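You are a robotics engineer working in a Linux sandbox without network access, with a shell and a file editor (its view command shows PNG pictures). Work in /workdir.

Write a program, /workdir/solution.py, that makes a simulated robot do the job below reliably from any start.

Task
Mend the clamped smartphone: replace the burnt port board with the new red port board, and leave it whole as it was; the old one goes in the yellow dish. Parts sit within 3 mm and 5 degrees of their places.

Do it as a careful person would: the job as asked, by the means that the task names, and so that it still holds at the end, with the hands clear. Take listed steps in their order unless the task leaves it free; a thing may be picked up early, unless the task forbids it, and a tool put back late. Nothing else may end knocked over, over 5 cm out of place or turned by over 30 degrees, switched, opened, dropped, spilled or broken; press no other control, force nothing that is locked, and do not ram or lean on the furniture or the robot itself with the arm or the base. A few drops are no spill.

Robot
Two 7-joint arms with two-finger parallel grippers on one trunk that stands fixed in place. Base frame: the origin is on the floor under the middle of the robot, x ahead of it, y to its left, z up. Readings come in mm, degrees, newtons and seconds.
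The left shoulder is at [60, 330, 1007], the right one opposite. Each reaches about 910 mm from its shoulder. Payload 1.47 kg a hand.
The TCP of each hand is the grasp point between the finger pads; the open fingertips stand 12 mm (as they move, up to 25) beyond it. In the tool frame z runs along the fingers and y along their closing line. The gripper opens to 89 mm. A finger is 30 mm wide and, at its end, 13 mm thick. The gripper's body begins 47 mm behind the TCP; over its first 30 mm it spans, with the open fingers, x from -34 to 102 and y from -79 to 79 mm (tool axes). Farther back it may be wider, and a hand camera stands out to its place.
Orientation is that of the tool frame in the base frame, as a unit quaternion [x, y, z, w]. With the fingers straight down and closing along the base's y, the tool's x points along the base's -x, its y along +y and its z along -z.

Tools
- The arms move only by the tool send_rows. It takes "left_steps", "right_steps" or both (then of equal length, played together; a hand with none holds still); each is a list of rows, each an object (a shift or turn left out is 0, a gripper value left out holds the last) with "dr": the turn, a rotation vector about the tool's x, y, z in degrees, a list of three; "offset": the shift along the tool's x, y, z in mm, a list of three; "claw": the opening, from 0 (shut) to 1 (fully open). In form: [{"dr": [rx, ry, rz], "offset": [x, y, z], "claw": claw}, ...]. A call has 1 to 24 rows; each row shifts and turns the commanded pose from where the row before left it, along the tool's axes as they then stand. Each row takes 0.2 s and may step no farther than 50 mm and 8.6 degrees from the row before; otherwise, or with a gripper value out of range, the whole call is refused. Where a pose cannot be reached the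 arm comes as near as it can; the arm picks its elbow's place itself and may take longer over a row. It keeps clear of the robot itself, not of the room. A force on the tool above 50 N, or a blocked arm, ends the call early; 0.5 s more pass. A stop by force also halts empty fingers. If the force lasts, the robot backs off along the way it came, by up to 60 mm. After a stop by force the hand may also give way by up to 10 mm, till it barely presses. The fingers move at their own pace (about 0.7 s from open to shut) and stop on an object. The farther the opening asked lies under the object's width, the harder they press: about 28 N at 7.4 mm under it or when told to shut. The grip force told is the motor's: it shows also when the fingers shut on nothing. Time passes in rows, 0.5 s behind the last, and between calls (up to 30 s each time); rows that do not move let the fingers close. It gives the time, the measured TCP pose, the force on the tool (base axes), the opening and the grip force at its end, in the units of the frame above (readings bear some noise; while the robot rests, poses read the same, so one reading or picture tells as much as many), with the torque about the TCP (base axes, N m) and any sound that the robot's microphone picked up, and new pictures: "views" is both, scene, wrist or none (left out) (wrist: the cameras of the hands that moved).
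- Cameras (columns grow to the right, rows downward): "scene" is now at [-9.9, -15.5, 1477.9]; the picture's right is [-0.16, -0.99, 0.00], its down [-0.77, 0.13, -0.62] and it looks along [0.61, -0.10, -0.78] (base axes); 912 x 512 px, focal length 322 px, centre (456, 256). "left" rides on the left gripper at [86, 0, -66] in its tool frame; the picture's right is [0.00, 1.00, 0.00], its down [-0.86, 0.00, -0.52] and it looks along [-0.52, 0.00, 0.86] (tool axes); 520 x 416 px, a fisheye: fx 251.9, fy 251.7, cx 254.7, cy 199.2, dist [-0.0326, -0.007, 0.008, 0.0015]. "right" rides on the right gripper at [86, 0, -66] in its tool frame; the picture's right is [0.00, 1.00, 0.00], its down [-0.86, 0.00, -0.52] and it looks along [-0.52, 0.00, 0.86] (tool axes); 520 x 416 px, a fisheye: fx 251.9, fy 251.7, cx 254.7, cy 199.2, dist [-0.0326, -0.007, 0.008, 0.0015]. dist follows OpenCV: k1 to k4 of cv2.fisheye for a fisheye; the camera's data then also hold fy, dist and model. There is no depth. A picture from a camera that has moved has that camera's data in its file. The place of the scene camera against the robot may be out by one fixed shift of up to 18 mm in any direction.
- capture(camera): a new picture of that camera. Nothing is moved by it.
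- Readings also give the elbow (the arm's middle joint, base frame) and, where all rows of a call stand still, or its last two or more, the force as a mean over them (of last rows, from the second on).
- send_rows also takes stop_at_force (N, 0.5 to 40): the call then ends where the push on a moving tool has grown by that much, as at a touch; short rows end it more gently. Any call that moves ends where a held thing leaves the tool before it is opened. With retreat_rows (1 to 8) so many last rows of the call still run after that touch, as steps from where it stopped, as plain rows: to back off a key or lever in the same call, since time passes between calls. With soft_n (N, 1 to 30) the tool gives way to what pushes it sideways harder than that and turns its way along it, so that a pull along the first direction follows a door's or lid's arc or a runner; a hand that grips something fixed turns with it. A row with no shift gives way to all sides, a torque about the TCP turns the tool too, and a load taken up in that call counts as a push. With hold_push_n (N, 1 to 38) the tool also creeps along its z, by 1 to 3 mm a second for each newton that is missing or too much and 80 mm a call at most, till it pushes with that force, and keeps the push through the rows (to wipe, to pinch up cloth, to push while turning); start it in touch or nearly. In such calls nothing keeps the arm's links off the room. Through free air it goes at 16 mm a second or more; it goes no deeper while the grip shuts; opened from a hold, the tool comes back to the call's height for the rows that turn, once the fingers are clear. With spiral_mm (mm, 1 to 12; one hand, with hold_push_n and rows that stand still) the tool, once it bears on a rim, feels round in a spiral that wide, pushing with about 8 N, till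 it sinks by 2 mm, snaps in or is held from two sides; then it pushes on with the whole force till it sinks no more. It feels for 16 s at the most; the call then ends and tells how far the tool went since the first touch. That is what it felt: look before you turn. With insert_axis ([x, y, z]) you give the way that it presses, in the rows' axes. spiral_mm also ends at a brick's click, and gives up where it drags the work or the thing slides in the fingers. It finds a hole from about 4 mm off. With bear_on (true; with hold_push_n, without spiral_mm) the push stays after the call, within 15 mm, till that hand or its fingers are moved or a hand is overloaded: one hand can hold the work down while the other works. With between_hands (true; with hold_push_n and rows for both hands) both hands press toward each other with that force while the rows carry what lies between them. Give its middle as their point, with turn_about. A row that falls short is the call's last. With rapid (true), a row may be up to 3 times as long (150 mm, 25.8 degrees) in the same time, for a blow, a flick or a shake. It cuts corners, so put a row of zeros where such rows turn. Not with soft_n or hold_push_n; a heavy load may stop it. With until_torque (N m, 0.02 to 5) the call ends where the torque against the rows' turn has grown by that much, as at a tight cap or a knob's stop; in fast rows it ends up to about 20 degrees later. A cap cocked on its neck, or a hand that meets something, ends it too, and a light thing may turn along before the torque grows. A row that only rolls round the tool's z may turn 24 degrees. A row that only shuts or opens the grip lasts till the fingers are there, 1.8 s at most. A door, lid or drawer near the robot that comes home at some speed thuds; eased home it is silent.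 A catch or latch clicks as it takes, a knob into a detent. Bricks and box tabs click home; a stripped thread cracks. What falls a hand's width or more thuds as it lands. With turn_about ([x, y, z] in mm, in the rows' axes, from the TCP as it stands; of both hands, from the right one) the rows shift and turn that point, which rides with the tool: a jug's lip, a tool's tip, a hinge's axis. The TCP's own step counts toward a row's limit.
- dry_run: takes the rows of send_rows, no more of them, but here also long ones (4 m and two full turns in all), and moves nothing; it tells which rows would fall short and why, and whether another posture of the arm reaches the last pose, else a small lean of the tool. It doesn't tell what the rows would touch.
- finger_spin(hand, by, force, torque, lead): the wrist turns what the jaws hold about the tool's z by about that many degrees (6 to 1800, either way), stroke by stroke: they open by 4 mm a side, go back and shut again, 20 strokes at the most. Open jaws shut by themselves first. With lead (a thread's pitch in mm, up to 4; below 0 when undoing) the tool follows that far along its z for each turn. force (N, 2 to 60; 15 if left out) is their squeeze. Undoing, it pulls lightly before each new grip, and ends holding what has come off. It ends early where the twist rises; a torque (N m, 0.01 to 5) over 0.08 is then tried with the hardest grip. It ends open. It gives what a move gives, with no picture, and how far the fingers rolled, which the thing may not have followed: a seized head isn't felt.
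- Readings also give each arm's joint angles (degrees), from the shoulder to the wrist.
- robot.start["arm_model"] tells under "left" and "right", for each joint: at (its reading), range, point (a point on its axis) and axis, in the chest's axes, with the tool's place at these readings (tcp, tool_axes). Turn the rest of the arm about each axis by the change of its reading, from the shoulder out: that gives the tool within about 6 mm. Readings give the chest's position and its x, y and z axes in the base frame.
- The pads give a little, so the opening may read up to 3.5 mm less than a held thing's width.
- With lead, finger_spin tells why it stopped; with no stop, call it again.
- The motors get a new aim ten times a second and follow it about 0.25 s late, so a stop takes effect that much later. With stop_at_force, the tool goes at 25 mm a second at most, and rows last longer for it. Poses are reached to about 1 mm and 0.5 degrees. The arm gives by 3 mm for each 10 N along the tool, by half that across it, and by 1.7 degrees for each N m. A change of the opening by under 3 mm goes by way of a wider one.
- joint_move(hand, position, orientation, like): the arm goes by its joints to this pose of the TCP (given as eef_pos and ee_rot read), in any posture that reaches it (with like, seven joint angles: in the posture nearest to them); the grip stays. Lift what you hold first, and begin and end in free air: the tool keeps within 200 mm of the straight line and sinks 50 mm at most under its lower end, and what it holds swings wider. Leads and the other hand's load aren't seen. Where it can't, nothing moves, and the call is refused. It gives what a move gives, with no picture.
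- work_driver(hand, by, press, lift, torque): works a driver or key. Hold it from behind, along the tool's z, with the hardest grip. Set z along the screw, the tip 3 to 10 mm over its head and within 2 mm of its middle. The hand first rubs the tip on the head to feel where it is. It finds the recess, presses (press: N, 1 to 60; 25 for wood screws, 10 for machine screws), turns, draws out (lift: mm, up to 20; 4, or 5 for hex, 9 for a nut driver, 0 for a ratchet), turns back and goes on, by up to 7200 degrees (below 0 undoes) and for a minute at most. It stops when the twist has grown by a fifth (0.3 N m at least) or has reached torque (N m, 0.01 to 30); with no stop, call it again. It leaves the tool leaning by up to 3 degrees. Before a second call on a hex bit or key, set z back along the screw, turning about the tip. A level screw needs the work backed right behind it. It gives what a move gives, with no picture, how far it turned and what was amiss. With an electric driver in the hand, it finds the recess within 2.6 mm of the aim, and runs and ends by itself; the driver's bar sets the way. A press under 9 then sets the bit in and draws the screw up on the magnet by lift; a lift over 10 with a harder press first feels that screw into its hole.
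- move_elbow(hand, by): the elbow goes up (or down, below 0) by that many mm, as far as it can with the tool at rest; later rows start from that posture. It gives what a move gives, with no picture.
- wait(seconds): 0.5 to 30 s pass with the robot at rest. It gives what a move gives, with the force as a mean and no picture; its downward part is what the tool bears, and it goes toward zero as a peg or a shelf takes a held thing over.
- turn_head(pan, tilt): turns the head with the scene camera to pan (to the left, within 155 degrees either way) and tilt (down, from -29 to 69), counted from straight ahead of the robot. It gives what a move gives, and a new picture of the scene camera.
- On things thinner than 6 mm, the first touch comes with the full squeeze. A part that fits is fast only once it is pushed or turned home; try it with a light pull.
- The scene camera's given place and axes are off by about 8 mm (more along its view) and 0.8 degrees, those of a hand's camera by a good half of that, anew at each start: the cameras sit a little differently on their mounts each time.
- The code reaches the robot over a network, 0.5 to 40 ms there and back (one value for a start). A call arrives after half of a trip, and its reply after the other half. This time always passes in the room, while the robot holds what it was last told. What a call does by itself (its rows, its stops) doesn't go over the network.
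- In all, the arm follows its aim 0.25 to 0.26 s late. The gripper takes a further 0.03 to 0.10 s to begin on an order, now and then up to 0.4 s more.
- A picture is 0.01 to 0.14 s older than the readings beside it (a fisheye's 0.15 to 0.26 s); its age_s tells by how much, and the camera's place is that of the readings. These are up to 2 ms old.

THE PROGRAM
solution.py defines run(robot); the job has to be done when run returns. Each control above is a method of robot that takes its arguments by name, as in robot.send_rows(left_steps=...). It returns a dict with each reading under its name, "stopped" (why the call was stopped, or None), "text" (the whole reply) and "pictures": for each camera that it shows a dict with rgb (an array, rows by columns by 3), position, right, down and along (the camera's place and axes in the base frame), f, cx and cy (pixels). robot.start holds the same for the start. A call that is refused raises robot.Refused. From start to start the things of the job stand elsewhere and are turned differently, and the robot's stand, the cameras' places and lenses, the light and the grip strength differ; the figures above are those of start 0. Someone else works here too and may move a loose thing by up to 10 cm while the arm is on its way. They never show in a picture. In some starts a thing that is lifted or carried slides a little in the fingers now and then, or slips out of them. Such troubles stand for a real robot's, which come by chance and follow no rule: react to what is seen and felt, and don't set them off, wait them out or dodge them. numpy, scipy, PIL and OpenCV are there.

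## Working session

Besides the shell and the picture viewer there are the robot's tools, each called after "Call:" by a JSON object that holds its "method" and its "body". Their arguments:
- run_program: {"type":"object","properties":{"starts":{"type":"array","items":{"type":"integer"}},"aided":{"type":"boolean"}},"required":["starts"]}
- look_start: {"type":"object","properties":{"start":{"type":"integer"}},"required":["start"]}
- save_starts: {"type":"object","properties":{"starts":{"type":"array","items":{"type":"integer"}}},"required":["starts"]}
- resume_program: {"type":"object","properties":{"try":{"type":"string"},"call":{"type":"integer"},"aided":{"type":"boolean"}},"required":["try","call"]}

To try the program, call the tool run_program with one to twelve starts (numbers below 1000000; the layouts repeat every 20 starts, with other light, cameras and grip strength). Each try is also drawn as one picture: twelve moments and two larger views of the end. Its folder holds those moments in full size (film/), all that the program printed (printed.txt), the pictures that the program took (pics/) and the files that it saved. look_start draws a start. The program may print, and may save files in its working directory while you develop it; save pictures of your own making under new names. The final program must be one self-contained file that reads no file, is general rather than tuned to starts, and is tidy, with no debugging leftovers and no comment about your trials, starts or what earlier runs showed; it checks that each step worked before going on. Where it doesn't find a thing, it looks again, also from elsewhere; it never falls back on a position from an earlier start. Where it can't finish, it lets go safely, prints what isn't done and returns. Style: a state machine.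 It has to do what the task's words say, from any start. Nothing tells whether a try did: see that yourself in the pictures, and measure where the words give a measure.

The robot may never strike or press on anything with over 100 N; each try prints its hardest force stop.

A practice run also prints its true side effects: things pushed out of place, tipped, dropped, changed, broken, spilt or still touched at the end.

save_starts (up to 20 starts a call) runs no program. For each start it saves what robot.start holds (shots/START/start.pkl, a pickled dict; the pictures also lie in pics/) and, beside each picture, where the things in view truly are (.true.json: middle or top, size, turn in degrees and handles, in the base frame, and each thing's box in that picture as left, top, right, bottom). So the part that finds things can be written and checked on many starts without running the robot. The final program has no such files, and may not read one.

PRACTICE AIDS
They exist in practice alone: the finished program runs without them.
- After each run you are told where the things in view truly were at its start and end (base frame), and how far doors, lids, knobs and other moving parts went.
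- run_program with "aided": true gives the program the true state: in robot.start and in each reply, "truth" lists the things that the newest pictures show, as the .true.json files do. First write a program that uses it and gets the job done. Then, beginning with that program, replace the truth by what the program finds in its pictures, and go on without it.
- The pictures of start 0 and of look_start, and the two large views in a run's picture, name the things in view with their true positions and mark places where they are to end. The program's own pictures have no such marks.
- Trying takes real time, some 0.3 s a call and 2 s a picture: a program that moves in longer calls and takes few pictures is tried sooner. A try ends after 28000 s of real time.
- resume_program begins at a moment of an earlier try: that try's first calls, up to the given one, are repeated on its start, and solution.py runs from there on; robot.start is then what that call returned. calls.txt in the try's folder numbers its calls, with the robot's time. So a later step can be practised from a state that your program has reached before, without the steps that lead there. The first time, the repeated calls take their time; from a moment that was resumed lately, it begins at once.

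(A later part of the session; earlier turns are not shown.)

```bash
cd /workdir && cat src/10_head.py src/20_shapes.py src/30_vision.py
```

```text
"""Replace the burnt port board of the clamped smartphone with the red one.

The left hand takes off the back shell, the aerial frame, the battery and the
speaker, parks them beside the clamp, swaps the boards and builds the phone up
again.  Every part is measured in its seat before it is taken out, and is
brought back to that measure.  Lengths are in mm, angles in degrees, forces in N.
"""
import re
from dataclasses import dataclass, replace
from enum import Enum, auto
from itertools import product

import cv2
import numpy as np
from scipy.ndimage import gaussian_filter1d
from scipy.optimize import least_squares
from scipy.spatial.transform import Rotation

UP = np.array([0.0, 0.0, 1.0])


# ---------------------------------------------------------------- geometry

def turned(degrees):
    """Rotation matrix of a rotation vector in degrees."""
    return Rotation.from_rotvec(np.radians(degrees)).as_matrix()


def wrap(degrees):
    return (degrees + 180.0) % 360.0 - 180.0


def grid(width, length):
    """Points that cover a level rectangle round the origin."""
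    x, y = np.meshgrid(*(np.linspace(-side / 2, side / 2, int(side / 6) + 2) for side in (width, length)))
    return np.stack([x.ravel(), y.ravel(), np.zeros(x.size)], axis=-1)


class Pose:
    """A rigid placement: position p and axes R."""

    def __init__(self, p, R=None):
        self.p = np.array(p, float)
        self.R = np.eye(3) if R is None else np.array(R, float)

    @staticmethod
    def flat(x, y, z, yaw=0.0):
        return Pose([x, y, z], turned(yaw * UP))

    def __matmul__(self, other):
        return Pose(self.p + self.R @ other.p, self.R @ other.R)

    def inverse(self):
        return Pose(-self.R.T @ self.p, self.R.T)

    def apply(self, points):
        return np.asarray(points) @ self.R.T + self.p

    def shifted(self, by):
        return Pose(self.p + by, self.R)

    def at_height(self, z):
        return Pose([self.p[0], self.p[1], z], self.R)

    def nudged(self, change):
        """Shifted and turned by six numbers along its own axes."""
        return self @ Pose(change[:3], turned(change[3:6]))

    def change_to(self, other):
        """The six numbers that nudge this pose onto the other."""
        step = self.inverse() @ other
        return np.r_[step.p, np.degrees(Rotation.from_matrix(step.R).as_rotvec())]

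    def is_near(self, other, distance, angle=360.0):
        """Whether the two poses agree as seen from above."""
        return np.hypot(*(self.p - other.p)[:2]) < distance and abs(wrap(self.yaw - other.yaw)) < angle

    def levelled(self):
        return Pose.flat(*self.p, self.yaw)

    @property
    def yaw(self):
        return float(np.degrees(np.arctan2(self.R[1, 0], self.R[0, 0])))

    @property
    def tilt(self):
        return float(np.degrees(np.arccos(np.clip(abs(self.R[2, 2]), 0.0, 1.0))))


# ---------------------------------------------------------------- how the things look

@dataclass
class Patch:
    """A rounded rectangle of one colour, z above the foot of its thing.

    `beside` is the colour round it (None: whatever lies behind).  A patch with
    a `foot` has a wall down to that height.  A `line` is drawn as an outline.
    `trust` weighs its edges in a fit; with 0 it only serves to spot the thing.
    """
    x: float
    y: float
    z: float
    width: float
    length: float
    radius: float
    colour: tuple
    beside: tuple = None
    foot: float = None
    line: bool = False
    trust: float = 1.0

    def distance(self, x, y):
        """Signed distance from the border, negative inside."""
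        dx = np.abs(x - self.x) - self.width / 2 + self.radius
        dy = np.abs(y - self.y) - self.length / 2 + self.radius
        return (np.hypot(np.maximum(dx, 0), np.maximum(dy, 0))
                + np.minimum(np.maximum(dx, dy), 0) - self.radius)

    def border(self):
        """Points along the border and their outward normals."""
        spacing = np.clip((self.width + self.length) / 24, 1.0, 4.0)
        half = np.array([self.width, self.length]) / 2
        points, normals = [], []
        for side in range(4):
            normal = np.round(turned(90 * side * UP)[:2, 0])
            along = np.array([-normal[1], normal[0]])
            run = np.abs(along) @ half - max(self.radius, 1.0)
            count = int(2 * run / spacing + 0.5)
            for s in (np.arange(count) + 0.5) / max(count, 1) * 2 - 1:
                points.append(normal * half + along * run * s)
                normals.append(normal)
            count = int(self.radius * np.pi / 2 / spacing + 0.5) if self.radius > 1.5 else 0
            for a in (np.arange(count) + 0.5) / max(count, 1) * np.pi / 2:
                radial = normal * np.cos(a) + along * np.sin(a)
                points.append((normal + along) * (half - self.radius) + radial * self.radius)
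                normals.append(radial)
        return np.array(points) + [self.x, self.y], np.array(normals)


class Shape:
    """A thing seen from above: patches, the later ones lying over the earlier."""

    def __init__(self, *patches):
        self.patches = patches
        rows = []
        for index, patch in enumerate(patches):
            if not patch.trust:
                continue
            step = np.zeros(3)
            if patch.beside is not None:
                step = np.subtract(patch.beside, patch.colour).astype(float)
                step /= np.linalg.norm(step)
            foot = patch.z if patch.foot is None else patch.foot
            covers = [other for other in patches[index + 1:] if other.z > patch.z and not other.line]
            for point, normal in zip(*patch.border()):
                if all(cover.distance(*point) > 1.0 for cover in covers):
                    rows.append([*point, patch.z, *normal, 0, *step, foot, patch.line, patch.trust, index])
        rows = np.array(rows)
        self.points, self.normals, self.steps = rows[:, 0:3], rows[:, 3:6], rows[:, 6:9]
        self.feet, self.lines, self.trust, self.owner = rows[:, 9], rows[:, 10] > 0, rows[:, 11], rows[:, 12]
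        self.top = float(np.average(self.points[:, 2], weights=self.trust))
        self.radius = max(np.hypot(abs(p.x) + p.width / 2, abs(p.y) + p.length / 2) for p in patches)

    def paint(self, yaw, grain, margin):
        """A top view on the bench, turned by yaw, and the mask of the thing with a margin."""
        ticks = np.arange(-int((self.radius + margin) / grain) - 1, int((self.radius + margin) / grain) + 2) * grain
        grid = np.stack([*np.meshgrid(ticks, ticks), np.zeros((len(ticks),) * 2)], -1) @ turned(yaw * UP)
        picture = np.full(grid.shape, BENCH, np.float32)
        mask = np.zeros(grid.shape[:2], bool)
        for patch in self.patches:
            distance = patch.distance(grid[..., 0], grid[..., 1])
            mask |= distance < margin
            share = np.clip(0.5 - (np.abs(distance) - 0.5 if patch.line else distance) / grain, 0, 1)[..., None]
            picture += (share * (np.array(patch.colour) - picture)).astype(np.float32)
        return picture, mask


BENCH = (120, 120, 120)
GREEN, TEAL, RED, OLIVE = (45, 140, 70), (52, 130, 135), (150, 52, 44), (70, 77, 54)
BLACK, CHARCOAL, SLATE, STEEL = (40, 40, 42), (62, 64, 66), (82, 88, 96), (185, 190, 192)
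GOLD, FOIL, MINT, YELLOW = (200, 165, 90), (190, 195, 195), (55, 160, 92), (200, 175, 65)

CLAMP = Shape(
    Patch(0, 0, 8.5, 96.0, 172.0, 6.0, GREEN, (140, 110, 125), foot=0.0, trust=0.5),
    *(Patch(x, y, 10.85, 6.8, 6.8, 3.4, STEEL, GREEN) for x in (-39.1, 39.1) for y in (-77.1, 77.1)))
SHELL = Shape(
    Patch(0, 0, 8.1, 59.6, 125.2, 8.0, TEAL, foot=0.0, trust=0.7),
    Patch(-15.1, 45.0, 8.5, 15.1, 24.5, 7.0, BLACK, TEAL),
    Patch(-15.1, 38.5, 9.0, 3.6, 3.6, 1.8, (215, 210, 170), BLACK))
AERIAL = Shape(
    Patch(0, 0, 5.7, 53.2, 34.5, 3.0, SLATE, foot=0.0, trust=0.2),
    Patch(-15.1, 8.0, 5.7, 10.8, 11.0, 0.0, BLACK, trust=0.0),
    Patch(8.95, 0, 6.15, 26.3, 21.9, 3.0, GOLD, SLATE, line=True),
    Patch(8.95, 0, 6.15, 18.5, 13.9, 3.0, GOLD, SLATE, line=True))
BATTERY = Shape(
    Patch(0, 0, 4.9, 45.6, 57.8, 1.6, FOIL, BLACK),
    Patch(-11.0, 17.5, 4.9, 15.0, 4.5, 0.0, BENCH, trust=0.0),
    Patch(10.5, -22.0, 4.9, 14.0, 4.5, 0.0, BENCH, trust=0.0),
    Patch(0, -30.7, 5.4, 16.0, 9.6, 0.0, MINT))
SPEAKER = Shape(
    Patch(0, 0, 4.5, 53.0, 21.3, 3.0, CHARCOAL, foot=0.0, trust=0.2),
    Patch(-13.4, -0.1, 4.95, 18.8, 12.0, 2.0, (150, 152, 152), CHARCOAL),
    Patch(12.9, -4.65, 5.05, 20.4, 4.75, 0.0, GOLD, CHARCOAL))
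DISH = Shape(
    Patch(0, 0, 22.0, 100.0, 85.0, 8.0, YELLOW, (150, 150, 170), foot=0.0),
    Patch(0, 0, 4.0, 90.0, 74.0, 6.0, YELLOW, trust=0.0))


def port_board(colour, socket):
    return Shape(
        Patch(0, 0, 1.0, 46.0, 17.0, 1.0, colour, trust=0.0),
        Patch(0, -5.0, 3.2, 8.0, 6.5, 0.0, socket, trust=0.0),
        Patch(0.3, 5.3, 2.0, 9.0, 3.0, 0.0, BLACK, trust=0.0),
        Patch(-14.55, 0, 3.25, 8.15, 13.1, 0.0, STEEL, colour),
        Patch(15.05, -2.0, 3.15, 9.0, 9.0, 4.5, STEEL, colour))


def bridge(width, length, height, colour):
    """A plate with a leg at each end, lying on its face."""
    return Shape(Patch(0, 0, 1.5, width, length, 1.5, colour, foot=0.5),
                 *(Patch(x, 0, height, 1.0, length - 3.0, 0.0, colour, foot=0.5, trust=0.2)
                   for x in (0.5 - width / 2, width / 2 - 0.5)))


NEW_BOARD, OLD_BOARD = port_board(RED, STEEL), port_board(OLIVE, BLACK)
UNDERSIDES = {SHELL: Shape(Patch(0, 0, 8.5, 57.6, 123.0, 7.0, TEAL, foot=7.0)),
              AERIAL: bridge(53.0, 34.4, 5.6, SLATE), SPEAKER: bridge(52.8, 20.5, 4.5, CHARCOAL),
              BATTERY: Shape(Patch(0, 0, 5.4, 45.6, 57.8, 1.6, FOIL, foot=0.5)),
              NEW_BOARD: Shape(Patch(0, 0, 3.2, 46.0, 17.0, 1.0, RED, foot=2.2)),
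              OLD_BOARD: Shape(Patch(0, 0, 3.2, 46.0, 17.0, 1.0, OLIVE, foot=2.2))}
SHELL_HEIGHT, DECK_HEIGHT = 22.6, 23.4
CLOSED_PHONE = Shape(*CLAMP.patches, *(
    replace(patch, z=patch.z + SHELL_HEIGHT, foot=None if patch.foot is None else SHELL_HEIGHT - 1.0)
    for patch in SHELL.patches))


# ---------------------------------------------------------------- seeing

FINGER_HALF_WIDTH, FINGER_THICKNESS = 15.0, 13.0
CAMERA_ON_TOOL = Pose([86.0, 0.0, -66.0], turned([0.0, -31.23, 0.0]) @ turned(90 * UP))
FLAT, LIFTED, FREE = (0, 1, 5), (0, 1, 2, 5), (0, 1, 2, 3, 4, 5)


def tip_reach(opening):
    """How far the fingertips stand beyond the TCP at this opening."""
    return float(np.interp(opening, [0, 10, 20, 30, 40, 50, 60, 70, 80, 89],
                           [24.7, 25.2, 25.3, 25.1, 24.3, 23.0, 21.3, 18.9, 15.8, 12.3]))


class View:
    """A picture with its camera.  `mount` corrects the camera's given place."""

    def __init__(self, picture, opening=None, mount=np.zeros(6)):
        self.data = picture
        self.rgb = picture["rgb"].astype(np.float32)
        axes = np.array([picture["right"], picture["down"], picture["along"]]).T
        self.given = Pose(picture["position"], Rotation.from_matrix(axes).as_matrix())
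        self.tool = self.given @ CAMERA_ON_TOOL.inverse()
        self.opening = opening
        self.camera = self.given.nudged(mount)
        brightest = self.rgb.max(axis=-1)
        dull = self.rgb[(np.ptp(self.rgb, axis=-1) < 0.35 * (brightest + 1)) & (brightest > 50)]
        self.balance = (np.array(BENCH) / np.median(dull, axis=0)).astype(np.float32)

    def project(self, points, camera=None):
        camera = camera or self.camera
        local = (points - camera.p) @ camera.R
        data = self.data
        if data.get("model") == "fisheye":
            radius = np.maximum(np.hypot(local[..., 0], local[..., 1]), 1e-9)
            angle = np.arctan2(radius, local[..., 2])
            scale = angle * np.polyval([*data["dist"][::-1], 1.0], angle ** 2) / radius
        else:
            scale = 1 / np.maximum(local[..., 2], 1e-3)
        return local[..., :2] * scale[..., None] * [data["f"], data.get("fy", data["f"])] + [data["cx"], data["cy"]]

    def sees(self, points):
        """Whether the points lie in the picture and not behind the hand."""
        pixels = self.project(points)
        rows, columns = self.rgb.shape[:2]
        seen = np.all((pixels > 4) & (pixels < [columns - 5, rows - 5]), axis=-1)
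        if self.opening is None:
            return seen
        seen &= (np.linalg.norm(pixels - [self.data["cx"], self.data["cy"]], axis=-1) < 0.49 * columns)
        seen &= pixels[..., 1] < 0.82 * rows
        eye = self.tool.inverse().apply(self.camera.p)
        ray = self.tool.inverse().apply(points) - eye
        for x in (FINGER_HALF_WIDTH, 0.0, -FINGER_HALF_WIDTH):
            share = (x - eye[0]) / np.minimum(ray[..., 0], -1e-6)
            aside = np.abs(eye[1] + share * ray[..., 1]) - self.opening / 2
            above = tip_reach(self.opening) + 1.5 - eye[2] - share * ray[..., 2]
            seen &= ~((share < 1.02) & (above > 0) & (aside > -1.5) & (aside < FINGER_THICKNESS + 0.6 * above))
        return seen

    def colours(self, points):
        """The colours at a grid of points, scaled so that the bench is mid grey."""
        pixels = self.project(points).astype(np.float32)
        return cv2.remap(self.rgb, pixels[..., 0], pixels[..., 1], cv2.INTER_CUBIC).clip(0) * self.balance

    def top_view(self, centre, half, grain):
        """The level plane round centre as seen from straight above."""
        ticks = np.arange(-int(half / grain), int(half / grain) + 1) * grain
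        points = np.stack([*np.meshgrid(ticks, ticks), np.zeros((len(ticks),) * 2)], -1) + centre
        picture, seen = self.colours(points), self.sees(points)
        picture[~seen] = BENCH
        return picture, seen, points


@dataclass
class Edges:
    """Border points of a shape, and where one view shows them."""
    view: View
    points: np.ndarray
    pixels: np.ndarray
    across: np.ndarray
    trust: np.ndarray
    owner: np.ndarray
    sought: float

    def misses(self, pose, camera=None):
        """How many pixels each point lies beside its edge if the thing has this pose."""
        return np.sum((self.view.project(pose.apply(self.points), camera) - self.pixels) * self.across, axis=1)


def find_edges(view, shape, pose, reach):
    """Look for each border point of the shape along its normal, up to reach away."""
    points, normals = shape.points.copy(), shape.normals @ pose.R.T
    wall_shows = np.sum((view.camera.p - pose.apply(points)) * normals, axis=1) > 0
    points[wall_shows, 2] = shape.feet[wall_shows]
    world = pose.apply(points)
    seen = view.sees(world)
    if not seen.any():
        return Edges(view, points[:0], np.zeros((0, 2)), np.zeros((0, 2)), np.zeros(0), np.zeros(0), 0.0)
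    points, world, normals = points[seen], world[seen], normals[seen]
    steps, lines, trust = shape.steps[seen], shape.lines[seen], shape.trust[seen]

    pixels = view.project(world)
    along = view.project(world + 0.1 * np.cross(pose.R[:, 2], normals)) - pixels
    along /= np.linalg.norm(along, axis=1, keepdims=True)
    across = along[:, ::-1] * [1, -1]
    per_mm = np.sum((view.project(world + 0.1 * normals) - pixels) * across, axis=1) * 10
    across *= np.sign(per_mm)[:, None]
    span = np.maximum(reach * np.abs(per_mm), 1.5)
    offsets = np.arange(-np.ceil(span.max()) - 3, np.ceil(span.max()) + 3.1, 0.25)
    profile = 0
    for slide in (-1.0, 0.0, 1.0):
        at = ((pixels + slide * along)[:, None] + offsets[:, None] * across[:, None]).astype(np.float32)
        profile = profile + cv2.remap(view.rgb, at[..., 0], at[..., 1], cv2.INTER_CUBIC) / 3

    slope = gaussian_filter1d(profile, 2.5, axis=1, order=1) * 4
    ridge = gaussian_filter1d(profile, 3.5, axis=1, order=2) * 16
    response = np.where(steps.any(axis=1)[:, None], np.einsum("nkc,nc->nk", slope, steps),
                        np.linalg.norm(slope, axis=2))
    response = np.where(lines[:, None], np.einsum("nkc,nc->nk", ridge, steps), response)
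    response /= profile.mean(axis=(1, 2))[:, None] + 20
    peak = (response > np.roll(response, 1, 1)) & (response >= np.roll(response, -1, 1))
    nearness = 1 - 0.6 * (offsets / span[:, None]) ** 2
    merit = np.where(peak & (np.abs(offsets) <= span[:, None]), response * nearness, 0)
    best = np.clip(merit.argmax(axis=1), 1, len(offsets) - 2)
    before, top, after = (response[np.arange(len(best)), best + k] for k in (-1, 0, 1))
    found = (merit.max(axis=1) > 0) & (top > 0.035)
    offset = offsets[best] + 0.125 * (before - after) / np.minimum(before - 2 * top + after, -1e-9)
    return Edges(view, points[found], (pixels + offset[:, None] * across)[found], across[found],
                 trust[found], shape.owner[seen][found], float(trust.sum()))


@dataclass
class Fit:
    """A pose, the share of the sought edges that agree with it, and the share that was in view."""
    pose: Pose
    support: float
    in_view: float


def fit(views, shape, pose, free=FLAT, reaches=(3.0, 2.0, 1.2, 0.8)):
    """Move the pose, in the free ones of its six directions, until the shape lies on the pictures' edges."""
    def moved(values):
        change = np.zeros(6)
        change[list(free)] = values
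        return pose.nudged(change)

    for reach in reaches:
        sets = [find_edges(view, shape, pose, reach) for view in views]
        if sum(len(edges.points) for edges in sets) < 12:
            return Fit(pose, 0.0, 0.0)
        trust = np.concatenate([edges.trust for edges in sets])
        weights, values = trust, np.zeros(len(free))

        def misses(values):
            return np.concatenate([edges.misses(moved(values)) for edges in sets])

        miss = misses(values)
        slopes = np.stack([(misses(0.01 * unit) - miss) / 0.01 for unit in np.eye(len(free))], axis=1)
        for scale in np.geomspace(2 * reach, 0.4 * reach, 6):
            weights = trust / (1 + ((miss + slopes @ values) / scale) ** 2)
            normal = slopes.T @ (weights[:, None] * slopes) + 0.02 * np.eye(len(free))
            values = -np.linalg.solve(normal, slopes.T @ (weights * miss))
        miss = misses(values)
        pose = moved(values)
    sought = sum(edges.sought for edges in sets)
    return Fit(pose, float(trust[np.abs(miss) < 0.7].sum() / sought), sought / shape.trust.sum() / len(views))
```

```bash
cd /workdir && cat src/35_spot.py src/50_hand.py
```

```text
def hue(colours):
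    """Colours without their brightness."""
    level = np.log(np.asarray(colours) + 25.0)
    return level - level.mean(axis=-1, keepdims=True)


def vivid(picture):
    """A picture on a scale where hue counts twice as much as brightness."""
    return (np.log(picture + 25.0) + hue(picture)).astype(np.float32)


def spot(view, shape, centre, half, grain, yaws=range(0, 360, 10), count=8):
    """The likeliest (score, pose) of a thing that stands within half of centre, by its colours."""
    margin = 1.5 * grain
    picture, _, points = view.top_view(centre + shape.top * UP, half + shape.radius + margin + 2 * grain, grain)
    picture = vivid(picture)
    level, power = picture.sum(-1), (picture ** 2).sum(-1)
    best, best_yaw = -1.0, 0.0
    for yaw in yaws:
        pattern, mask = shape.paint(yaw, grain, margin)
        pattern = vivid(pattern)
        pattern = (pattern - pattern[mask].mean()) * mask[..., None]
        area = mask.astype(np.float32)
        variance = (cv2.matchTemplate(power, area, cv2.TM_CCORR)
                    - cv2.matchTemplate(level, area, cv2.TM_CCORR) ** 2 / (3 * area.sum()))
        score = 2 * cv2.matchTemplate(picture, pattern, cv2.TM_CCORR) / (variance + (pattern ** 2).sum())
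        best_yaw = np.where(score > best, yaw, best_yaw)
        best = np.maximum(score, best)
    border = (len(picture) - len(best)) // 2
    peaks = np.argwhere(best == cv2.dilate(best, np.ones((5, 5), np.uint8)))
    peaks = sorted(map(tuple, peaks), key=lambda peak: -best[peak])[:count]
    return [(float(best[r, c]), Pose.flat(*points[r + border, c + border, :2], centre[2], best_yaw[r, c]))
            for r, c in peaks]


def leaned(view, shape, pose, lean):
    """The pose with that lean from level in which the thing looks most like it does in the given pose."""
    eye, points = view.camera.p, pose.apply(shape.points * [1, 1, 0] + shape.top * UP)
    plane = Pose(points.mean(axis=0), pose.levelled().R @ turned([*lean, 0.0]))
    rays = points - eye
    on_plane = plane.inverse().apply(eye + rays * ((plane.p - eye) @ plane.R[:, 2] / (rays @ plane.R[:, 2]))[:, None])
    middle = shape.points[:, :2].mean(axis=0)
    model, shown = (shape.points[:, :2] - middle) @ [1, 1j], on_plane[:, :2] @ [1, 1j]
    factor = np.vdot(model, shown) / np.vdot(model, model)
    place = eye + (plane.apply(on_plane.mean(axis=0)) - eye) / abs(factor)
    return Pose(place, plane.R @ turned(np.degrees(np.angle(factor)) * UP)) @ Pose([*-middle, -shape.top])


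def fit_leaning(views, shape, pose):
    """A fit in all six directions; a poor one is tried again from poses that lean this way and that."""
    reaches = np.geomspace(max(shape.radius / 6, 4.0), 1.0, 5)
    best = fit(views, shape, pose, FREE, (3, 2, 1))
    for angle, ways in ((15.0, range(0, 360, 90)), (30.0, range(0, 360, 90)), (30.0, range(45, 360, 90))):
        for start in [leaned(views[0], shape, best.pose, angle * turned(way * UP)[:2, 0]) for way in ways]:
            if not 0.25 < best.support < 0.85:
                return best
            seen = fit(views[:1], shape, start, FREE, reaches)
            if len(views) > 1:
                seen = fit(views, shape, seen.pose, FREE, reaches)
            best = max(best, seen, key=lambda seen: seen.support)
    return best


def colour_miss(view, shape, pose):
    """How far the worst of the shape's patches is from its colour, if the thing has this pose."""
    worst = 0.0
    for index, patch in enumerate(shape.patches):
        x, y = np.meshgrid(patch.x + np.linspace(-0.4, 0.4, 9) * patch.width,
                           patch.y + np.linspace(-0.35, 0.35, 9) * patch.length)
        points = pose.apply(np.stack([x, y, np.full_like(x, patch.z)], -1))
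        shown = view.sees(points)
        for other in shape.patches[index + 1:]:
            shown &= other.distance(x, y) > 1.0
        if not patch.line and patch.width * patch.length > 60 and shown.sum() > 10:
            misses = np.linalg.norm(hue(view.colours(points)) - hue(patch.colour), axis=-1)
            worst = max(worst, float(np.median(misses[shown])))
    return worst


def calibrate(views, poses, height):
    """The hand camera's mount and the phone's pose that explain all views of the closed phone.

    `poses` are the phone's rough poses as each view shows it, `height` is the bench's.
    Also gives the share of edges that agree.
    """
    mount = np.zeros(6)
    phone = Pose.flat(*np.mean([pose.p[:2] for pose in poses], axis=0), height, poses[0].yaw)
    for reach in (1.5, 1.5, 1.0):
        sets = [find_edges(view, CLOSED_PHONE, pose, reach) for view, pose in zip(views, poses)]
        trust = np.concatenate([edges.trust for edges in sets])

        def placed(values):
            return phone.nudged([*values[6:8], 0, 0, 0, values[8]])

        def misses(values):
            return np.concatenate([edges.misses(placed(values), edges.view.given.nudged(values[:6])) for edges in sets])

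        values = np.r_[mount, np.zeros(3)]
        for loss in ("soft_l1", "cauchy"):
            values = least_squares(lambda v: np.r_[misses(v) * np.sqrt(trust), v[:3] / 20, v[3:6] / 2],
                                   values, loss=loss, f_scale=0.4).x
        support = trust[np.abs(misses(values)) < 1.0].sum() / sum(edges.sought for edges in sets)
        mount, phone = values[:6], placed(values)
        poses = [phone] * len(views)
        for view in views:
            view.camera = view.given.nudged(mount)
    return mount, phone, float(support)


# ---------------------------------------------------------------- moving

FULL_OPENING = 89.0
FINGERS_DOWN = Pose([0, 0, 0], turned([180.0, 0, 0]))
SHOULDER = np.array([60.0, 330.0, 1007.0])
WRIST_BEHIND, WRIST_INWARD, WRIST_REACH, WRIST_ROOM = 247.0, 76.0, 622.0, 200.0
EASY_POSTURE, EASY_HEADING, EASY_REACH = [60, 20, -35, 100, 15, 75, -115], 225.0, 560.0
CLOSE_REACH, CRAMPED_REACH = 420.0, 310.0


def pointing_down(point, heading):
    """The tool at the point with its fingers down and its x along the heading."""
    return Pose.flat(*point, heading) @ FINGERS_DOWN


def from_shoulder(points):
    """How far the points are from the left shoulder, as seen from above."""
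    return np.linalg.norm((points - SHOULDER)[..., :2], axis=-1)


def out_from_shoulder(point, distance):
    """The point, moved on its level toward or away from the left shoulder to that distance."""
    return np.r_[(SHOULDER + (point - SHOULDER) * distance / from_shoulder(point))[:2], point[2]]


def within_reach(pose, room=0.0):
    """The pose, leaned about the fingertips as far as the left arm needs to get there, and to leave
    that much room between its wrist and its shoulder."""
    outward = (pose.p - SHOULDER) * [1, 1, 0] / from_shoulder(pose.p)
    tips = pose.apply([0, 0, 25.0])
    for angle in sorted(range(-55, 56), key=abs):
        lean = turned(angle * np.cross(outward, UP))
        leaned = Pose(tips + lean @ (pose.p - tips), lean @ pose.R)
        wrist = leaned.apply([0, 0, -WRIST_BEHIND]) - WRIST_INWARD * lean @ outward
        if np.linalg.norm(wrist - SHOULDER) <= WRIST_REACH and from_shoulder(wrist) >= room:
            break
    return leaned


def sag(pose):
    """How far the lean of the tool lowers the corners of the open fingers."""
    return np.abs(pose.R[2, :2]) @ [FINGER_HALF_WIDTH, 50.0]


def between(start, end, pace):
    """Poses along the straight way to end, at most pace mm and 8 degrees apart."""
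    turn = start.change_to(end)[3:]
    count = int(np.ceil(max(np.linalg.norm(end.p - start.p) / pace, np.linalg.norm(turn) / 8.0, 1.0)))
    return [Pose(start.p + (end.p - start.p) * k / count, start.R @ turned(turn * k / count))
            for k in range(1, count + 1)]


class Hand:
    """One arm with its gripper and camera.  `aim` is the commanded pose, `pose` the measured one."""

    def __init__(self, robot, side):
        self.robot, self.side = robot, side
        self.mount = np.zeros(6)
        self.last_sound, self.open_catches, self.may_unfold = None, 0, True
        self.read(robot.start)
        self.aim, self.free_moves = self.pose, 1

    def read(self, reply):
        def value(name):
            return reply[f"{self.side}_{name}"]

        self.reply = reply
        self.pose = Pose(value("eef_pos"), Rotation.from_quat(value("ee_rot")).as_matrix())
        self.force, self.joints = np.array(value("ft_force")), value("joint angles")
        self.opening, self.squeeze = value("grip_width"), value("grasp_force")
        for line in reply["text"].splitlines():
            for sound in re.findall(r"\b(?:pop|snap)\b", line) if line.startswith("heard") else []:
                self.last_sound = sound
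                self.open_catches += 1 if sound == "pop" else -1

    def send(self, rows, **options):
        self.read(self.robot.send_rows(**{f"{self.side}_steps": rows}, **options))

    @property
    def tips(self):
        return self.pose.apply([0, 0, tip_reach(self.opening)])

    def move(self, *poses, opening=None, pace=40.0, **options):
        """Go through the poses.  False if the arm was stopped on the way."""
        rows, aims = [], [self.aim]
        for pose in poses:
            for station in between(aims[-1], pose, pace):
                change = np.round(aims[-1].change_to(station), 1)
                rows.append({"offset": change[:3].tolist(), "dr": change[3:].tolist()})
                aims.append(aims[-1].nudged(change))
        if opening is not None:
            rows[0]["claw"] = min(opening / FULL_OPENING, 1.0)
        for first in range(0, len(rows), 24):
            self.send(rows[first:first + 24], **options)
            if self.reply["stopped"]:
                nearest = min(aims, key=lambda aim: np.linalg.norm(aim.change_to(self.pose)))
                slight = np.linalg.norm(nearest.change_to(self.pose)[3:]) < 1.0
                self.aim, self.free_moves = Pose(self.pose.p, nearest.R if slight else self.pose.R), 0
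                return False
        self.aim = aims[-1]
        if np.linalg.norm(self.force) < 2.5:
            self.follow(np.linalg.norm(aims[-1].p - aims[0].p) > 2.0)
        return True

    def follow(self, moved):
        """No reading tells the commanded pose: keep it close to the measured ones."""
        miss = self.aim.change_to(self.pose)
        if np.linalg.norm(miss[:3]) > 6.0 or np.linalg.norm(miss[3:]) > 2.0:
            self.aim, self.free_moves = self.pose, 1
        elif moved:
            self.free_moves += 1
            self.aim = self.aim.nudged(max(1.0 / self.free_moves, 0.15) * miss)

    def is_at(self, pose):
        return np.linalg.norm(self.pose.p - pose.p) < 6.0

    def shift(self, by, **options):
        return self.move(self.aim.shifted(by), **options)

    def feel(self, by, force=2.0, pace=1.0):
        """Shift slowly until the hand meets something.  False if it met nothing."""
        return not self.shift(by, pace=pace, stop_at_force=force)

    def drag(self, by, force=3.0):
        """Shift while bearing down on what lies under the fingertips."""
        self.shift(by, pace=2.0, hold_push_n=force)
        self.aim, self.free_moves = Pose(self.pose.p, self.aim.R), 0

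    def settle(self, pose, sideways, height):
        """Correct the aim until the arm rests within these tolerances of the pose, or bears on something."""
        for _ in range(12):
            miss = pose.p - self.pose.p
            if (np.hypot(*miss[:2]) <= sideways and abs(miss[2]) <= height) or self.force[2] > 2.5:
                return
            self.shift(0.7 * miss)

    def set_opening(self, opening):
        self.send([{"claw": min(opening / FULL_OPENING, 1.0)}])

    def way_to(self, pose, height):
        """Poses that lead up to the height, across and down to the pose, turning the way the wrist allows."""
        start, end = self.aim.at_height(max(self.aim.p[2], height)), pose.at_height(max(pose.p[2], height))
        roll = start.change_to(end)[5]
        limits = self.reply.get(f"{self.side} joints allow a turn about the tool's z of", [180, -180])
        if not min(limits) <= roll <= max(limits):
            roll -= 360 * np.sign(roll)
        halfway = Pose((start.p + end.p) / 2, start.R @ turned(roll / 2 * UP))
        way = [start, *([halfway] if abs(roll) > 150 else []), end, pose]
        return [b for a, b in zip([self.aim, *way], way) if np.linalg.norm(a.change_to(b)) > 0.2] or [pose]

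    @property
    def is_twisted(self):
        return not 20.0 < self.joints[0] < 120.0

    def tuck_elbow(self, goal):
        """For a goal near the shoulder the elbow folds out toward the room: keep it high and close."""
        outward = (self.pose.p - SHOULDER) / from_shoulder(self.pose.p)
        aside = np.cross(outward, self.reply[f"{self.side}_elbow"] - SHOULDER)[2]
        if from_shoulder(goal.p) < CLOSE_REACH and aside > 100.0:
            self.read(self.robot.move_elbow(hand=self.side, by=150.0))

    def swing(self, pose, posture):
        """Go through free air to the pose, with the joints as near to that posture as they can be."""
        try:
            self.read(self.robot.joint_move(hand=self.side, position=pose.p.tolist(), like=posture,
                                            orientation=Rotation.from_matrix(pose.R).as_quat().tolist()))
            self.aim, self.free_moves = self.pose, 1
        except self.robot.Refused:
            self.move(pose)

    def unfold(self, pose):
        """Go to a pose in free air, and there into a posture from which the whole bench is in reach."""
        self.move(*self.way_to(pose, pose.p[2]))
        self.swing(pose, EASY_POSTURE)

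    def look(self):
        """A picture of the hand's camera, taken at rest."""
        self.send([{}, {}], views="wrist")
        return View(self.reply["pictures"][self.side], self.opening, self.mount)
```

```bash
cd /workdir && cat src/52_bench.py src/55_scout.py
```

```text
# ---------------------------------------------------------------- what stands where

PHONE_TOP = SHELL_HEIGHT + 8.1
PHONE_SIZE, CLAMP_SIZE = (61, 127, DECK_HEIGHT), (96, 172, 8.5)
JAWS_SIZE, BOLT_SIZE = (44, 152, DECK_HEIGHT), (7, 7, 11.5)
PLATE_SIZE, POST_SIZE = (70, 50, 3.5), (38, 10, 12.0)
DISH_SIZE, DISH_FLOOR = (100, 85, 22), 4.0
GRIPPER_BODY = np.array(list(product((-34.0, 102.0), (-79.0, 79.0), (-70.0,))))


class Stuck(Exception):
    """The job cannot go on."""


@dataclass(eq=False)
class Part:
    """A part of the phone and the way to hold it.

    `face` is how it looks from above, `shape` the side that it showed last.  `home` is its
    place along and over the clamp.  The hand holds it `width` wide at `hold_x`, with the tool's x
    turned by `heading` and the fingertips `tip_height` over its foot, or up to `leeway` lower.
    It is free of its seat once it is `entry` above it.
    """
    name: str
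    face: Shape
    home: tuple
    size: tuple
    width: float
    tip_height: float
    leeway: float = 0.5
    heading: float = -90.0
    hold_x: float = 0.0
    entry: float = 5.0
    is_board: bool = False
    has_legs: bool = False
    is_untouched: bool = True
    tries: int = 0
    shape: Shape = None
    pose: Pose = None
    seat: Pose = None
    spot: Pose = None

    def __post_init__(self):
        self.shape = self.face

    @property
    def is_face_up(self):
        return self.shape is self.face

    @property
    def is_long(self):
        return self.size[1] > FULL_OPENING

    @property
    def grip_axes(self):
        """The axes across which it has sides that the pads can hold."""
        return (0,) if self.is_long or (self.has_legs and not self.is_face_up) else (0, 1)

    @property
    def wall(self):
        """How high its sides reach."""
        return 1.0 if self.is_board and self.is_face_up else self.size[2] - 0.5

    def corners(self, pose):
        return pose.apply(np.array(list(product((-0.5, 0.5), (-0.5, 0.5), (0, 1)))) * [*self.size[:2], self.wall])

    def grip(self, pose):
        """The tool's pose that holds the part lying at this pose."""
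        return pose @ pointing_down([self.hold_x, 0, self.tip_height + tip_reach(self.width)], self.heading)

    def overhang(self, hold):
        """How far the part, held level at this pose in the tool, sticks out of the fingers for the other hand."""
        return -self.corners(hold)[:, 0].min() - FINGER_HALF_WIDTH if hold.tilt < 6.0 else 0.0

    def finger_prints(self):
        """Points under the open fingers as they come down beside the part, in its own frame."""
        return Pose.flat(self.hold_x, 0, 1.5, self.heading).apply(fingertips(self.width))


@dataclass
class Grip:
    """A way to take a part: the tool's pose, the width between the pads and how well they cover it."""
    tool: Pose
    width: float
    merit: float


def fingertips(width):
    """Points on the ends of the fingers, opened round that width, along the tool's axes."""
    finger = grid(2 * FINGER_HALF_WIDTH, FINGER_THICKNESS + 3.0)
    aside = np.array([0, (width + FINGER_THICKNESS + 4.0) / 2, 0])
    return np.r_[finger - aside, finger + aside]


def outside(pose, size, points):
    """How far the points lie outside a level rectangle of that size, negative inside."""
    excess = np.abs(pose.levelled().inverse().apply(points)[..., :2]) - np.divide(size[:2], 2)
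    return np.linalg.norm(np.maximum(excess, 0), axis=-1) + np.minimum(excess.max(axis=-1), 0)


class Bench:
    """The things on the bench, as far as they have been seen."""

    def __init__(self, parts):
        self.parts = parts
        self.phone = self.dish = self.rest = None
        self.points = self.bare = None

    @property
    def height(self):
        return self.phone.p[2]

    def is_on_phone(self, pose):
        return pose.p[2] > self.height + DECK_HEIGHT - 3.0 and outside(self.phone, PHONE_SIZE, pose.p) < 0

    def is_in_dish(self, pose):
        return pose.p[2] < self.height + 16.0 and outside(self.dish, DISH_SIZE, pose.p) < -6.0

    def is_in_range(self, pose):
        """Whether a part can have got there, by a fall or by another's hand."""
        return -20.0 < pose.p[2] - self.height < 45.0 and outside(self.phone, (480.0, 100.0), pose.p) < 115.0

    def others(self, part):
        """The (pose, size) of everything on the bench but this part."""
        things = [(self.phone, CLAMP_SIZE), (self.phone, PHONE_SIZE), (self.phone, JAWS_SIZE),
                  (self.dish, DISH_SIZE), (self.rest, PLATE_SIZE), (self.rest, POST_SIZE),
                  *((self.phone @ Pose([bolt.x, bolt.y, 0]), BOLT_SIZE) for bolt in CLAMP.patches[1:]),
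                  *((other.pose, other.size) for other in self.parts if other is not part)]
        return [(pose, size) for pose, size in things if pose is not None]

    def clearance(self, part, points):
        """How far each point is from the nearest other thing that stands higher than it."""
        return np.min([np.where(points[..., 2] < pose.p[2] + size[2], outside(pose, size, points), np.inf)
                       for pose, size in self.others(part)], axis=0)

    def can_grip(self, part):
        """Whether the part lies face up and level enough for its usual grip, with room for the fingers."""
        if not part.is_face_up or abs(wrap(part.pose.yaw + part.heading - self.phone.yaw - 30.0)) > 165.0:
            return False
        if self.is_on_phone(part.pose):
            return part.pose.tilt < 12.0
        return part.pose.tilt < 6.0 and self.clearance(part, part.pose.apply(part.finger_prints())).min() > 0.5

    def grips(self, part):
        """The ways in which the pads can get at two opposite sides of the part, however it leans."""
        middle, top = part.pose.apply([[0, 0, part.wall / 2], [0, 0, part.wall]])
        for axis in part.grip_axes:
            across, along = part.pose.R[:, axis], part.pose.R[:, 1 - axis]
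            if across @ self.phone.R @ [1, 1, 0] > 0:
                across = -across
            runs = np.arange(-part.size[1 - axis] / 2 + 2.0, part.size[1 - axis] / 2 - 1.0, 2.0)
            sides = top + runs[:, None] * along + np.multiply.outer([[-0.5], [0.5]], part.size[axis] * across)
            level = across - across[2] * part.pose.R[:, 2] / part.pose.R[2, 2]
            for rolled, pitched in ((0.0, 0.0), (0.5, 0.0), (1.0, 0.0), (1.0, 0.5), (1.0, 1.0)):
                y = level + rolled * (across - level)
                x = np.cross(UP + pitched * (part.pose.R[:, 2] - UP), y)
                axes = np.stack([x, y, np.cross(x, y)], axis=1)
                axes /= np.linalg.norm(axes, axis=0)
                for run in np.arange(runs[0] - 8.0, runs[-1] + 9.0, 2.0):
                    grip = self.sink(part, Pose(middle + run * along, axes), sides)
                    roll, lean = np.arccos(min(grip.tool.R[:, 1] @ across, 1.0)), np.radians(grip.tool.tilt)
                    yield replace(grip, merit=grip.merit * np.cos(2 * roll) * np.cos(lean) * (1 - abs(run) / 150))

    def sink(self, part, tips, sides):
        """The grip that results if the fingertips go down from this pose, as far as they can and need to."""
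        tips = Pose(tips.p, within_reach(tips @ Pose([0, 0, -tip_reach(0)])).R)
        sides = tips.inverse().apply(sides)
        width = float(np.ptp(part.corners(part.pose) @ tips.R[:, 1]))
        depths = np.arange(-8.0, 12.0, 0.5)
        fingers = tips.apply(fingertips(width) + np.multiply.outer(depths, UP)[:, None]) + 0.3 * UP
        free = np.all((self.clearance(part, fingers) > 0.5) & (fingers[..., 2] > self.height), axis=1)
        free &= tips.apply(GRIPPER_BODY)[:, 2].min() + depths * tips.R[2, 2] > self.height + PHONE_TOP - 4.0
        cover = np.clip(depths[:, None, None] - sides[..., 2], 0, 3.0) * (np.abs(sides[..., 0]) < FINGER_HALF_WIDTH)
        merits = cover.sum(axis=2).min(axis=1) / 45 * np.minimum.accumulate(free)
        best = np.argmax(merits >= 0.9 * merits.max())
        return Grip(tips @ Pose([0, 0, depths[best] - tip_reach(width)]), width, np.tanh(3 * merits[best]))

    def way_out(self, part):
        """The short, straight way along which the part best slides to where it can be gripped."""
        lying = part.pose.levelled().at_height(self.height)
        body, fingers = lying.apply(grid(*part.size[:2])), lying.apply(part.finger_prints())
        best, best_cost = None, np.inf
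        for angle in range(0, 360, 15):
            ways = np.arange(0.0, 140.0, 4.0)[:, None, None] * turned((self.phone.yaw + angle) * UP)[:, 0]
            depth = np.maximum(-self.clearance(part, body + ways), 0).mean(axis=1)
            free = self.clearance(part, np.r_[body, fingers] + ways).min(axis=1) > 6.0
            along = (lying.p + ways[:, 0] - self.phone.p) @ self.phone.R[:, 1]
            free &= np.abs(along) <= max(abs(along[0]), CLAMP_SIZE[1] / 2) + 1.0
            free[:4] = False
            count = free.argmax()
            cost = count + depth[:count].sum() + 50 * np.maximum(np.diff(depth[:count + 1]), 0).sum()
            if free.any() and cost < best_cost:
                best, best_cost = ways[count, 0], cost
        if best is None:
            raise Stuck(f"there is no room to take hold of the {part.name}")
        return best

    def touch_point(self, part):
        """The place nearest to the middle of the part's top where the shut fingertips have room."""
        top = part.pose.apply([0, 0, part.size[2] - 0.5])
        places = top + grid(90.0, 90.0) / 3 @ self.phone.R.T
        tips = grid(2 * FINGER_THICKNESS, 2 * FINGER_HALF_WIDTH) @ self.phone.R.T
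        cramp = np.maximum(1.5 - self.clearance(part, places[:, None] + tips).min(axis=1), 0)
        return places[(np.linalg.norm(places - top, axis=1) + 10 * cramp).argmin()]

    def free_spot(self, part, heading, blocked):
        """The nearest place beside the clamp with room for the part and the fingers, now and later."""
        free = self.bare & (self.clearance(part, self.points) > 3.0)
        for spot in blocked:
            free &= outside(spot, (50, 50), self.points) > 0
        now, later = (np.abs(turned(angle * UP)[:2, 1]) for angle in (heading, part.heading))
        if not part.is_face_up:
            later = np.ones(2)
        grain = np.linalg.norm(self.points[0, 1] - self.points[0, 0])
        wish = self.phone.apply([-212.0, 85.0, 0] if part.is_long else [-110.0, part.home[0] * 1.5, 0])
        for margin in (16.0, 8.0, 0.0):
            room = np.add(part.size[:2], margin) + np.maximum(24.0 * now, (36.0 + margin / 2) * later)
            kernel = np.ones(tuple((room[::-1] / grain).astype(int) | 1), np.uint8)
            places = self.points[cv2.erode(free.astype(np.uint8), kernel, borderValue=0) > 0]
            if len(places):
                cramp = np.maximum(CRAMPED_REACH - from_shoulder(places), 0)
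                return Pose(places[(np.linalg.norm(places - wish, axis=1) + 3 * cramp).argmin()], self.phone.R)
        raise Stuck(f"there is no room to lay down the {part.name}")

    def route(self, part, start, end, spare):
        """Poses on the bench's level by which a part is carried so that it can be taken up again if it
        falls: end first and squarely over the edge of the phone, and not over the spare board."""
        (x0, y0, _), (x1, y1, _), (spare_x, spare_y, _) = self.phone.inverse().apply([start.p, end.p, spare.p])
        reach, span = (CLAMP_SIZE[0] + max(part.size[:2])) / 2 + 10.0, 55.0 - min(part.size[:2]) / 2
        ends, lanes = np.clip([x0, x1], -reach, reach), np.linspace(-span, span, 91)
        detour = np.abs(lanes - (y0 if abs(x0) < abs(x1) else y1))
        if max(x0, CLAMP_SIZE[0] / 2) < spare_x < x1:
            ends, detour = [x0, spare_x + 30.0], detour + 10 * np.maximum(50.0 - np.abs(lanes - spare_y), 0)
        if np.ptp(ends) < 25.0:
            return []
        return [self.phone @ Pose.flat(x, lanes[detour.argmin()], 0, 90 * part.is_long) for x in ends]

    def note_rest(self, spare):
        """The spare board's rest stands under it, if it lies at the rest's height."""
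        if abs(spare.p[2] - self.height - POST_SIZE[2]) < 2.0 and spare.tilt < 6.0:
            self.rest = spare.levelled().at_height(self.height)


# ---------------------------------------------------------------- looking for things

BENCH_GUESS = 780.0
CARRY_HEIGHT, LOOK_HEIGHT, SEARCH_HEIGHT = PHONE_TOP + 6.0, PHONE_TOP + 20.0, 210.0
COLOUR_TOLERANCE = 0.36


class Scout:
    """Takes the empty hand about the bench and finds things with its camera."""

    def __init__(self, hand, bench):
        self.hand, self.bench = hand, bench

    @property
    def station(self):
        """A pose in free air near the phone, at an easy distance from the shoulder."""
        return pointing_down(out_from_shoulder(self.bench.phone.p + SEARCH_HEIGHT * UP, EASY_REACH), EASY_HEADING)

    def travel(self, pose, opening=None):
        """Go over everything on the bench and down to the pose.  False if the hand did not get there."""
        hand = self.hand
        height = self.bench.height + CARRY_HEIGHT + tip_reach(0) + max(sag(hand.aim), sag(pose))
        over = pose.at_height(max(pose.p[2], height))
        if hand.aim.p[2] < height - 1.0:
            hand.move(hand.aim.at_height(height), pace=25.0)
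        hand.tuck_elbow(over)
        hand.move(*hand.way_to(over, height), opening=opening, pace=30.0)
        hand.tuck_elbow(over)
        if (hand.is_twisted and hand.may_unfold) or not hand.is_at(over):
            hand.unfold(self.station)
            hand.move(*hand.way_to(over, height), opening=opening, pace=30.0)
        hand.may_unfold = not hand.is_twisted
        if opening is not None and abs(hand.opening - opening) > 2.0:
            hand.set_opening(opening)
        if hand.is_at(over) and pose.p[2] < height:
            hand.move(pose, pace=5.0, stop_at_force=4.0)
        return hand.is_at(pose)

    def look_down(self, point, height, heading, slant=(0.0, 0.0)):
        """A picture taken from that high over the point; slant turns the line of sight about it."""
        axes = Pose.flat(*point, heading) @ Pose([0, 0, 0], turned([*slant, 0.0]))
        camera = axes @ Pose([0, 0, height], FINGERS_DOWN.R @ turned(90 * UP))
        self.travel(within_reach(camera @ CAMERA_ON_TOOL.inverse()), opening=FULL_OPENING)
        return self.hand.look()

    def look_beside(self, place, heading, back, height=LOOK_HEIGHT):
        """A picture with the open fingers pointing down, back mm behind the place and that high over the bench."""
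        point = [*place[:2], self.bench.height + height + tip_reach(FULL_OPENING)]
        tool = within_reach(pointing_down(point, self.bench.phone.yaw + heading) @ Pose([-back, 0, 0]), WRIST_ROOM)
        self.travel(tool.shifted(max(sag(tool) - 15.0, 0.0) * UP), opening=FULL_OPENING)
        return self.hand.look()

    def search_phone(self):
        """Find the phone roughly: likely places in the scene pictures, checked with the hand's camera."""
        hand, bench = self.hand, self.bench
        pictures = hand.robot.start["pictures"]
        for pan in (0, -30, 30, None):
            scene = View(pictures["scene"])
            for _, guess in spot(scene, CLOSED_PHONE, np.array([560.0, 50.0, BENCH_GUESS]), 330.0, 5.0, count=3):
                bench.phone = guess
                hand.unfold(self.station)
                view = self.look_down(guess.p, 320.0, EASY_HEADING)
                poses = [pose for _, pose in spot(view, CLOSED_PHONE, guess.p, 90.0, 4.0, count=2)]
                poses += [pose @ Pose.flat(0, 0, 0, 180) for pose in poses]
                best = max((fit([view], CLOSED_PHONE, pose, LIFTED, (10, 7, 4, 3, 2)) for pose in poses),
                           key=lambda seen: seen.support)
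                if best.support > 0.6:
                    bench.phone = best.pose
                    return
            if pan is not None:
                hand.move(hand.aim.at_height(1100.0), pointing_down([350.0, 380.0, 1100.0], EASY_HEADING))
                pictures = hand.robot.turn_head(pan=pan, tilt=52)["pictures"]
        bench.phone = None
        raise Stuck("the phone was not found")

    def measure_phone(self):
        """Picture the closed phone from several sides, feel its height and calibrate the camera on it."""
        hand, rough = self.hand, self.bench.phone
        top = rough.p + PHONE_TOP * UP
        views = [self.look_down(top, 175.0, rough.yaw - 90, slant) for slant in ((0, 0), (22, 0), (-22, 0))]
        views += [self.look_beside(rough.p, *stand, LOOK_HEIGHT + 15) for stand in ((0, 70), (-90, 70), (-90, 15))]
        poses = []
        for view in views:
            pose = spot(view, CLOSED_PHONE, rough.p, 25.0, 3.0, np.arange(-6, 7, 3) + rough.yaw, count=1)[0][1]
            pose = fit([view], CLOSED_PHONE, pose, LIFTED, (8, 5, 3, 2)).pose
            poses.append(fit([view], CLOSED_PHONE, pose, FREE, (3, 2, 1)).pose)

        self.travel(rough @ pointing_down([0, -15, PHONE_TOP + 15 + tip_reach(0)], -90), opening=0.0)
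        if not hand.feel(-35 * UP, pace=1.5):
            raise Stuck("the phone is not where it was seen")
        hand.mount, self.bench.phone, support = calibrate(views, poses, hand.tips[2] - PHONE_TOP)
        if support < 0.6:
            raise Stuck("the pictures of the phone do not agree")

    def map_bench(self):
        """See where the bench is bare on the phone's left."""
        bench = self.bench
        view = self.look_down(bench.phone.apply([-160.0, 70.0, 0]), 280.0, bench.phone.yaw - 90)
        across, along = np.meshgrid(np.arange(-330.0, -48.0, 2.0), np.arange(-120.0, 170.0, 2.0))
        bench.points = bench.phone.apply(np.stack([across, along, 0 * across], -1))
        picture = np.log(cv2.GaussianBlur(view.colours(bench.points), (0, 0), 1.2) + 10)
        picture -= np.median(picture, axis=(0, 1))
        tint, edge = np.ptp(picture, axis=-1), np.hypot(*np.gradient(picture.mean(-1)))
        bench.bare = view.sees(bench.points) & (tint < 0.2) & (edge < 0.06)

    def overviews(self, near):
        """Pictures from above, first of the place near, then all round the phone."""
        phone = self.bench.phone
        places = phone.apply([[x, y, 0] for x in (-170.0, 0.0, 130.0, 230.0) for y in (-30.0, 120.0)])
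        for place in [near, *sorted(places, key=lambda place: np.linalg.norm(place - near))]:
            place = np.array([*place[:2], self.bench.height])
            reach = max(from_shoulder(place), CRAMPED_REACH + 40.0)
            heading = phone.yaw - (90 if reach < CLOSE_REACH else 45)
            yield place, self.look_down(out_from_shoulder(place, reach), SEARCH_HEIGHT, heading)

    def sight_dish(self, view, near, half):
        """The dish's pose if the picture shows it within half of the place near, else None."""
        centre = np.array([*near[:2], self.bench.height])
        for _, pose in spot(view, DISH, centre, half, 3.0, range(0, 180, 10), count=3):
            seen = fit([view], DISH, pose, FLAT, (6, 4, 2))
            if seen.support > 0.45 and seen.in_view > 0.4 and colour_miss(view, DISH, seen.pose) < COLOUR_TOLERANCE:
                return seen.pose
        return None

    def search_dish(self):
        bench = self.bench
        for place, view in self.overviews(bench.phone.apply([200.0, 0, 0]) if bench.dish is None else bench.dish.p):
            dish = self.sight_dish(view, place, 150.0)
            if dish is not None:
                return dish
        raise Stuck("the yellow dish was not found")

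    def candidates(self, view, part, place, half):
        """Poses, the likeliest first, at which one picture may show the part, at any height it can lie at."""
        grain = 2.5 if part.shape.radius > 50 else 1.5
        fits = []
        for height in self.bench.height + np.array([0.0, 0.5, 1.0]) * DECK_HEIGHT:
            for _, pose in spot(view, part.shape, np.array([*place[:2], height]), half, grain):
                seen = fit([view], part.shape, pose, LIFTED, (4, 3, 2, 1))
                if seen.support < 0.8:
                    seen = fit_leaning([view], part.shape, seen.pose)
                if seen.support > 0.5 and seen.in_view > 0.5 and self.bench.is_in_range(seen.pose):
                    fits.append(seen)
        poses = []
        for seen in sorted(fits, key=lambda seen: -seen.support):
            is_new = not any(seen.pose.is_near(pose, 8.0, 20.0) for pose in poses)
            if is_new and colour_miss(view, part.shape, seen.pose) < COLOUR_TOLERANCE:
                poses.append(seen.pose)
        return poses[:3]

    def inspect(self, part, guess):
        """The part's pose from two close pictures, or None if it does not lie near the guess."""
        views = [self.look_beside(guess.p, part.heading, 75.0)]
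        seen = fit(views, part.shape, guess, LIFTED, (4, 3, 2, 1))
        pose = seen.pose
        if seen.support < 0.75 or colour_miss(views[0], part.shape, pose) > COLOUR_TOLERANCE:
            poses = self.candidates(views[0], part, guess.p, 45.0)
            if not poses:
                return None
            pose = poses[0]
        views.append(self.look_beside(pose.p, part.heading, 0.0))
        seen = fit_leaning(views, part.shape, fit(views, part.shape, pose, LIFTED).pose)
        if seen.support < 0.65:
            return None
        if np.ptp(part.corners(seen.pose)[::2, 2]) > 3.0:
            return seen.pose
        levels = self.bench.height + np.array([0.0, DISH_FLOOR, CLAMP_SIZE[2], POST_SIZE[2], part.home[1]])
        level = levels[np.abs(levels - 0.5 - seen.pose.p[2]).argmin()]
        rests_on_it = -2.5 < seen.pose.p[2] - level < (0.8 if level == levels[-1] else 1.5)
        flat = fit(views, part.shape, seen.pose.levelled().at_height(level if rests_on_it else seen.pose.p[2]),
                   FLAT, (1.2, 0.8))
        return flat.pose if flat.support > seen.support - 0.3 else seen.pose

    def locate(self, part):
        """See where and how the part lies: where it was last seen, or else wherever a search finds it."""
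        for guess in self.guesses(part):
            pose = self.inspect(part, guess)
            if pose is not None:
                part.pose = pose
                return
        raise Stuck(f"the {part.name} was not found")

    def guesses(self, part):
        """Poses at which the part may lie, each with the side that it would show set as its shape."""
        near = self.bench.phone.apply([110.0, 0, 0]) if part.pose is None else part.pose.p
        for part.shape in (part.shape, UNDERSIDES[part.face] if part.is_face_up else part.face):
            if part.pose is not None:
                yield part.pose.levelled()
            for place, view in self.overviews(near):
                yield from self.candidates(view, part, place, 130.0)
```

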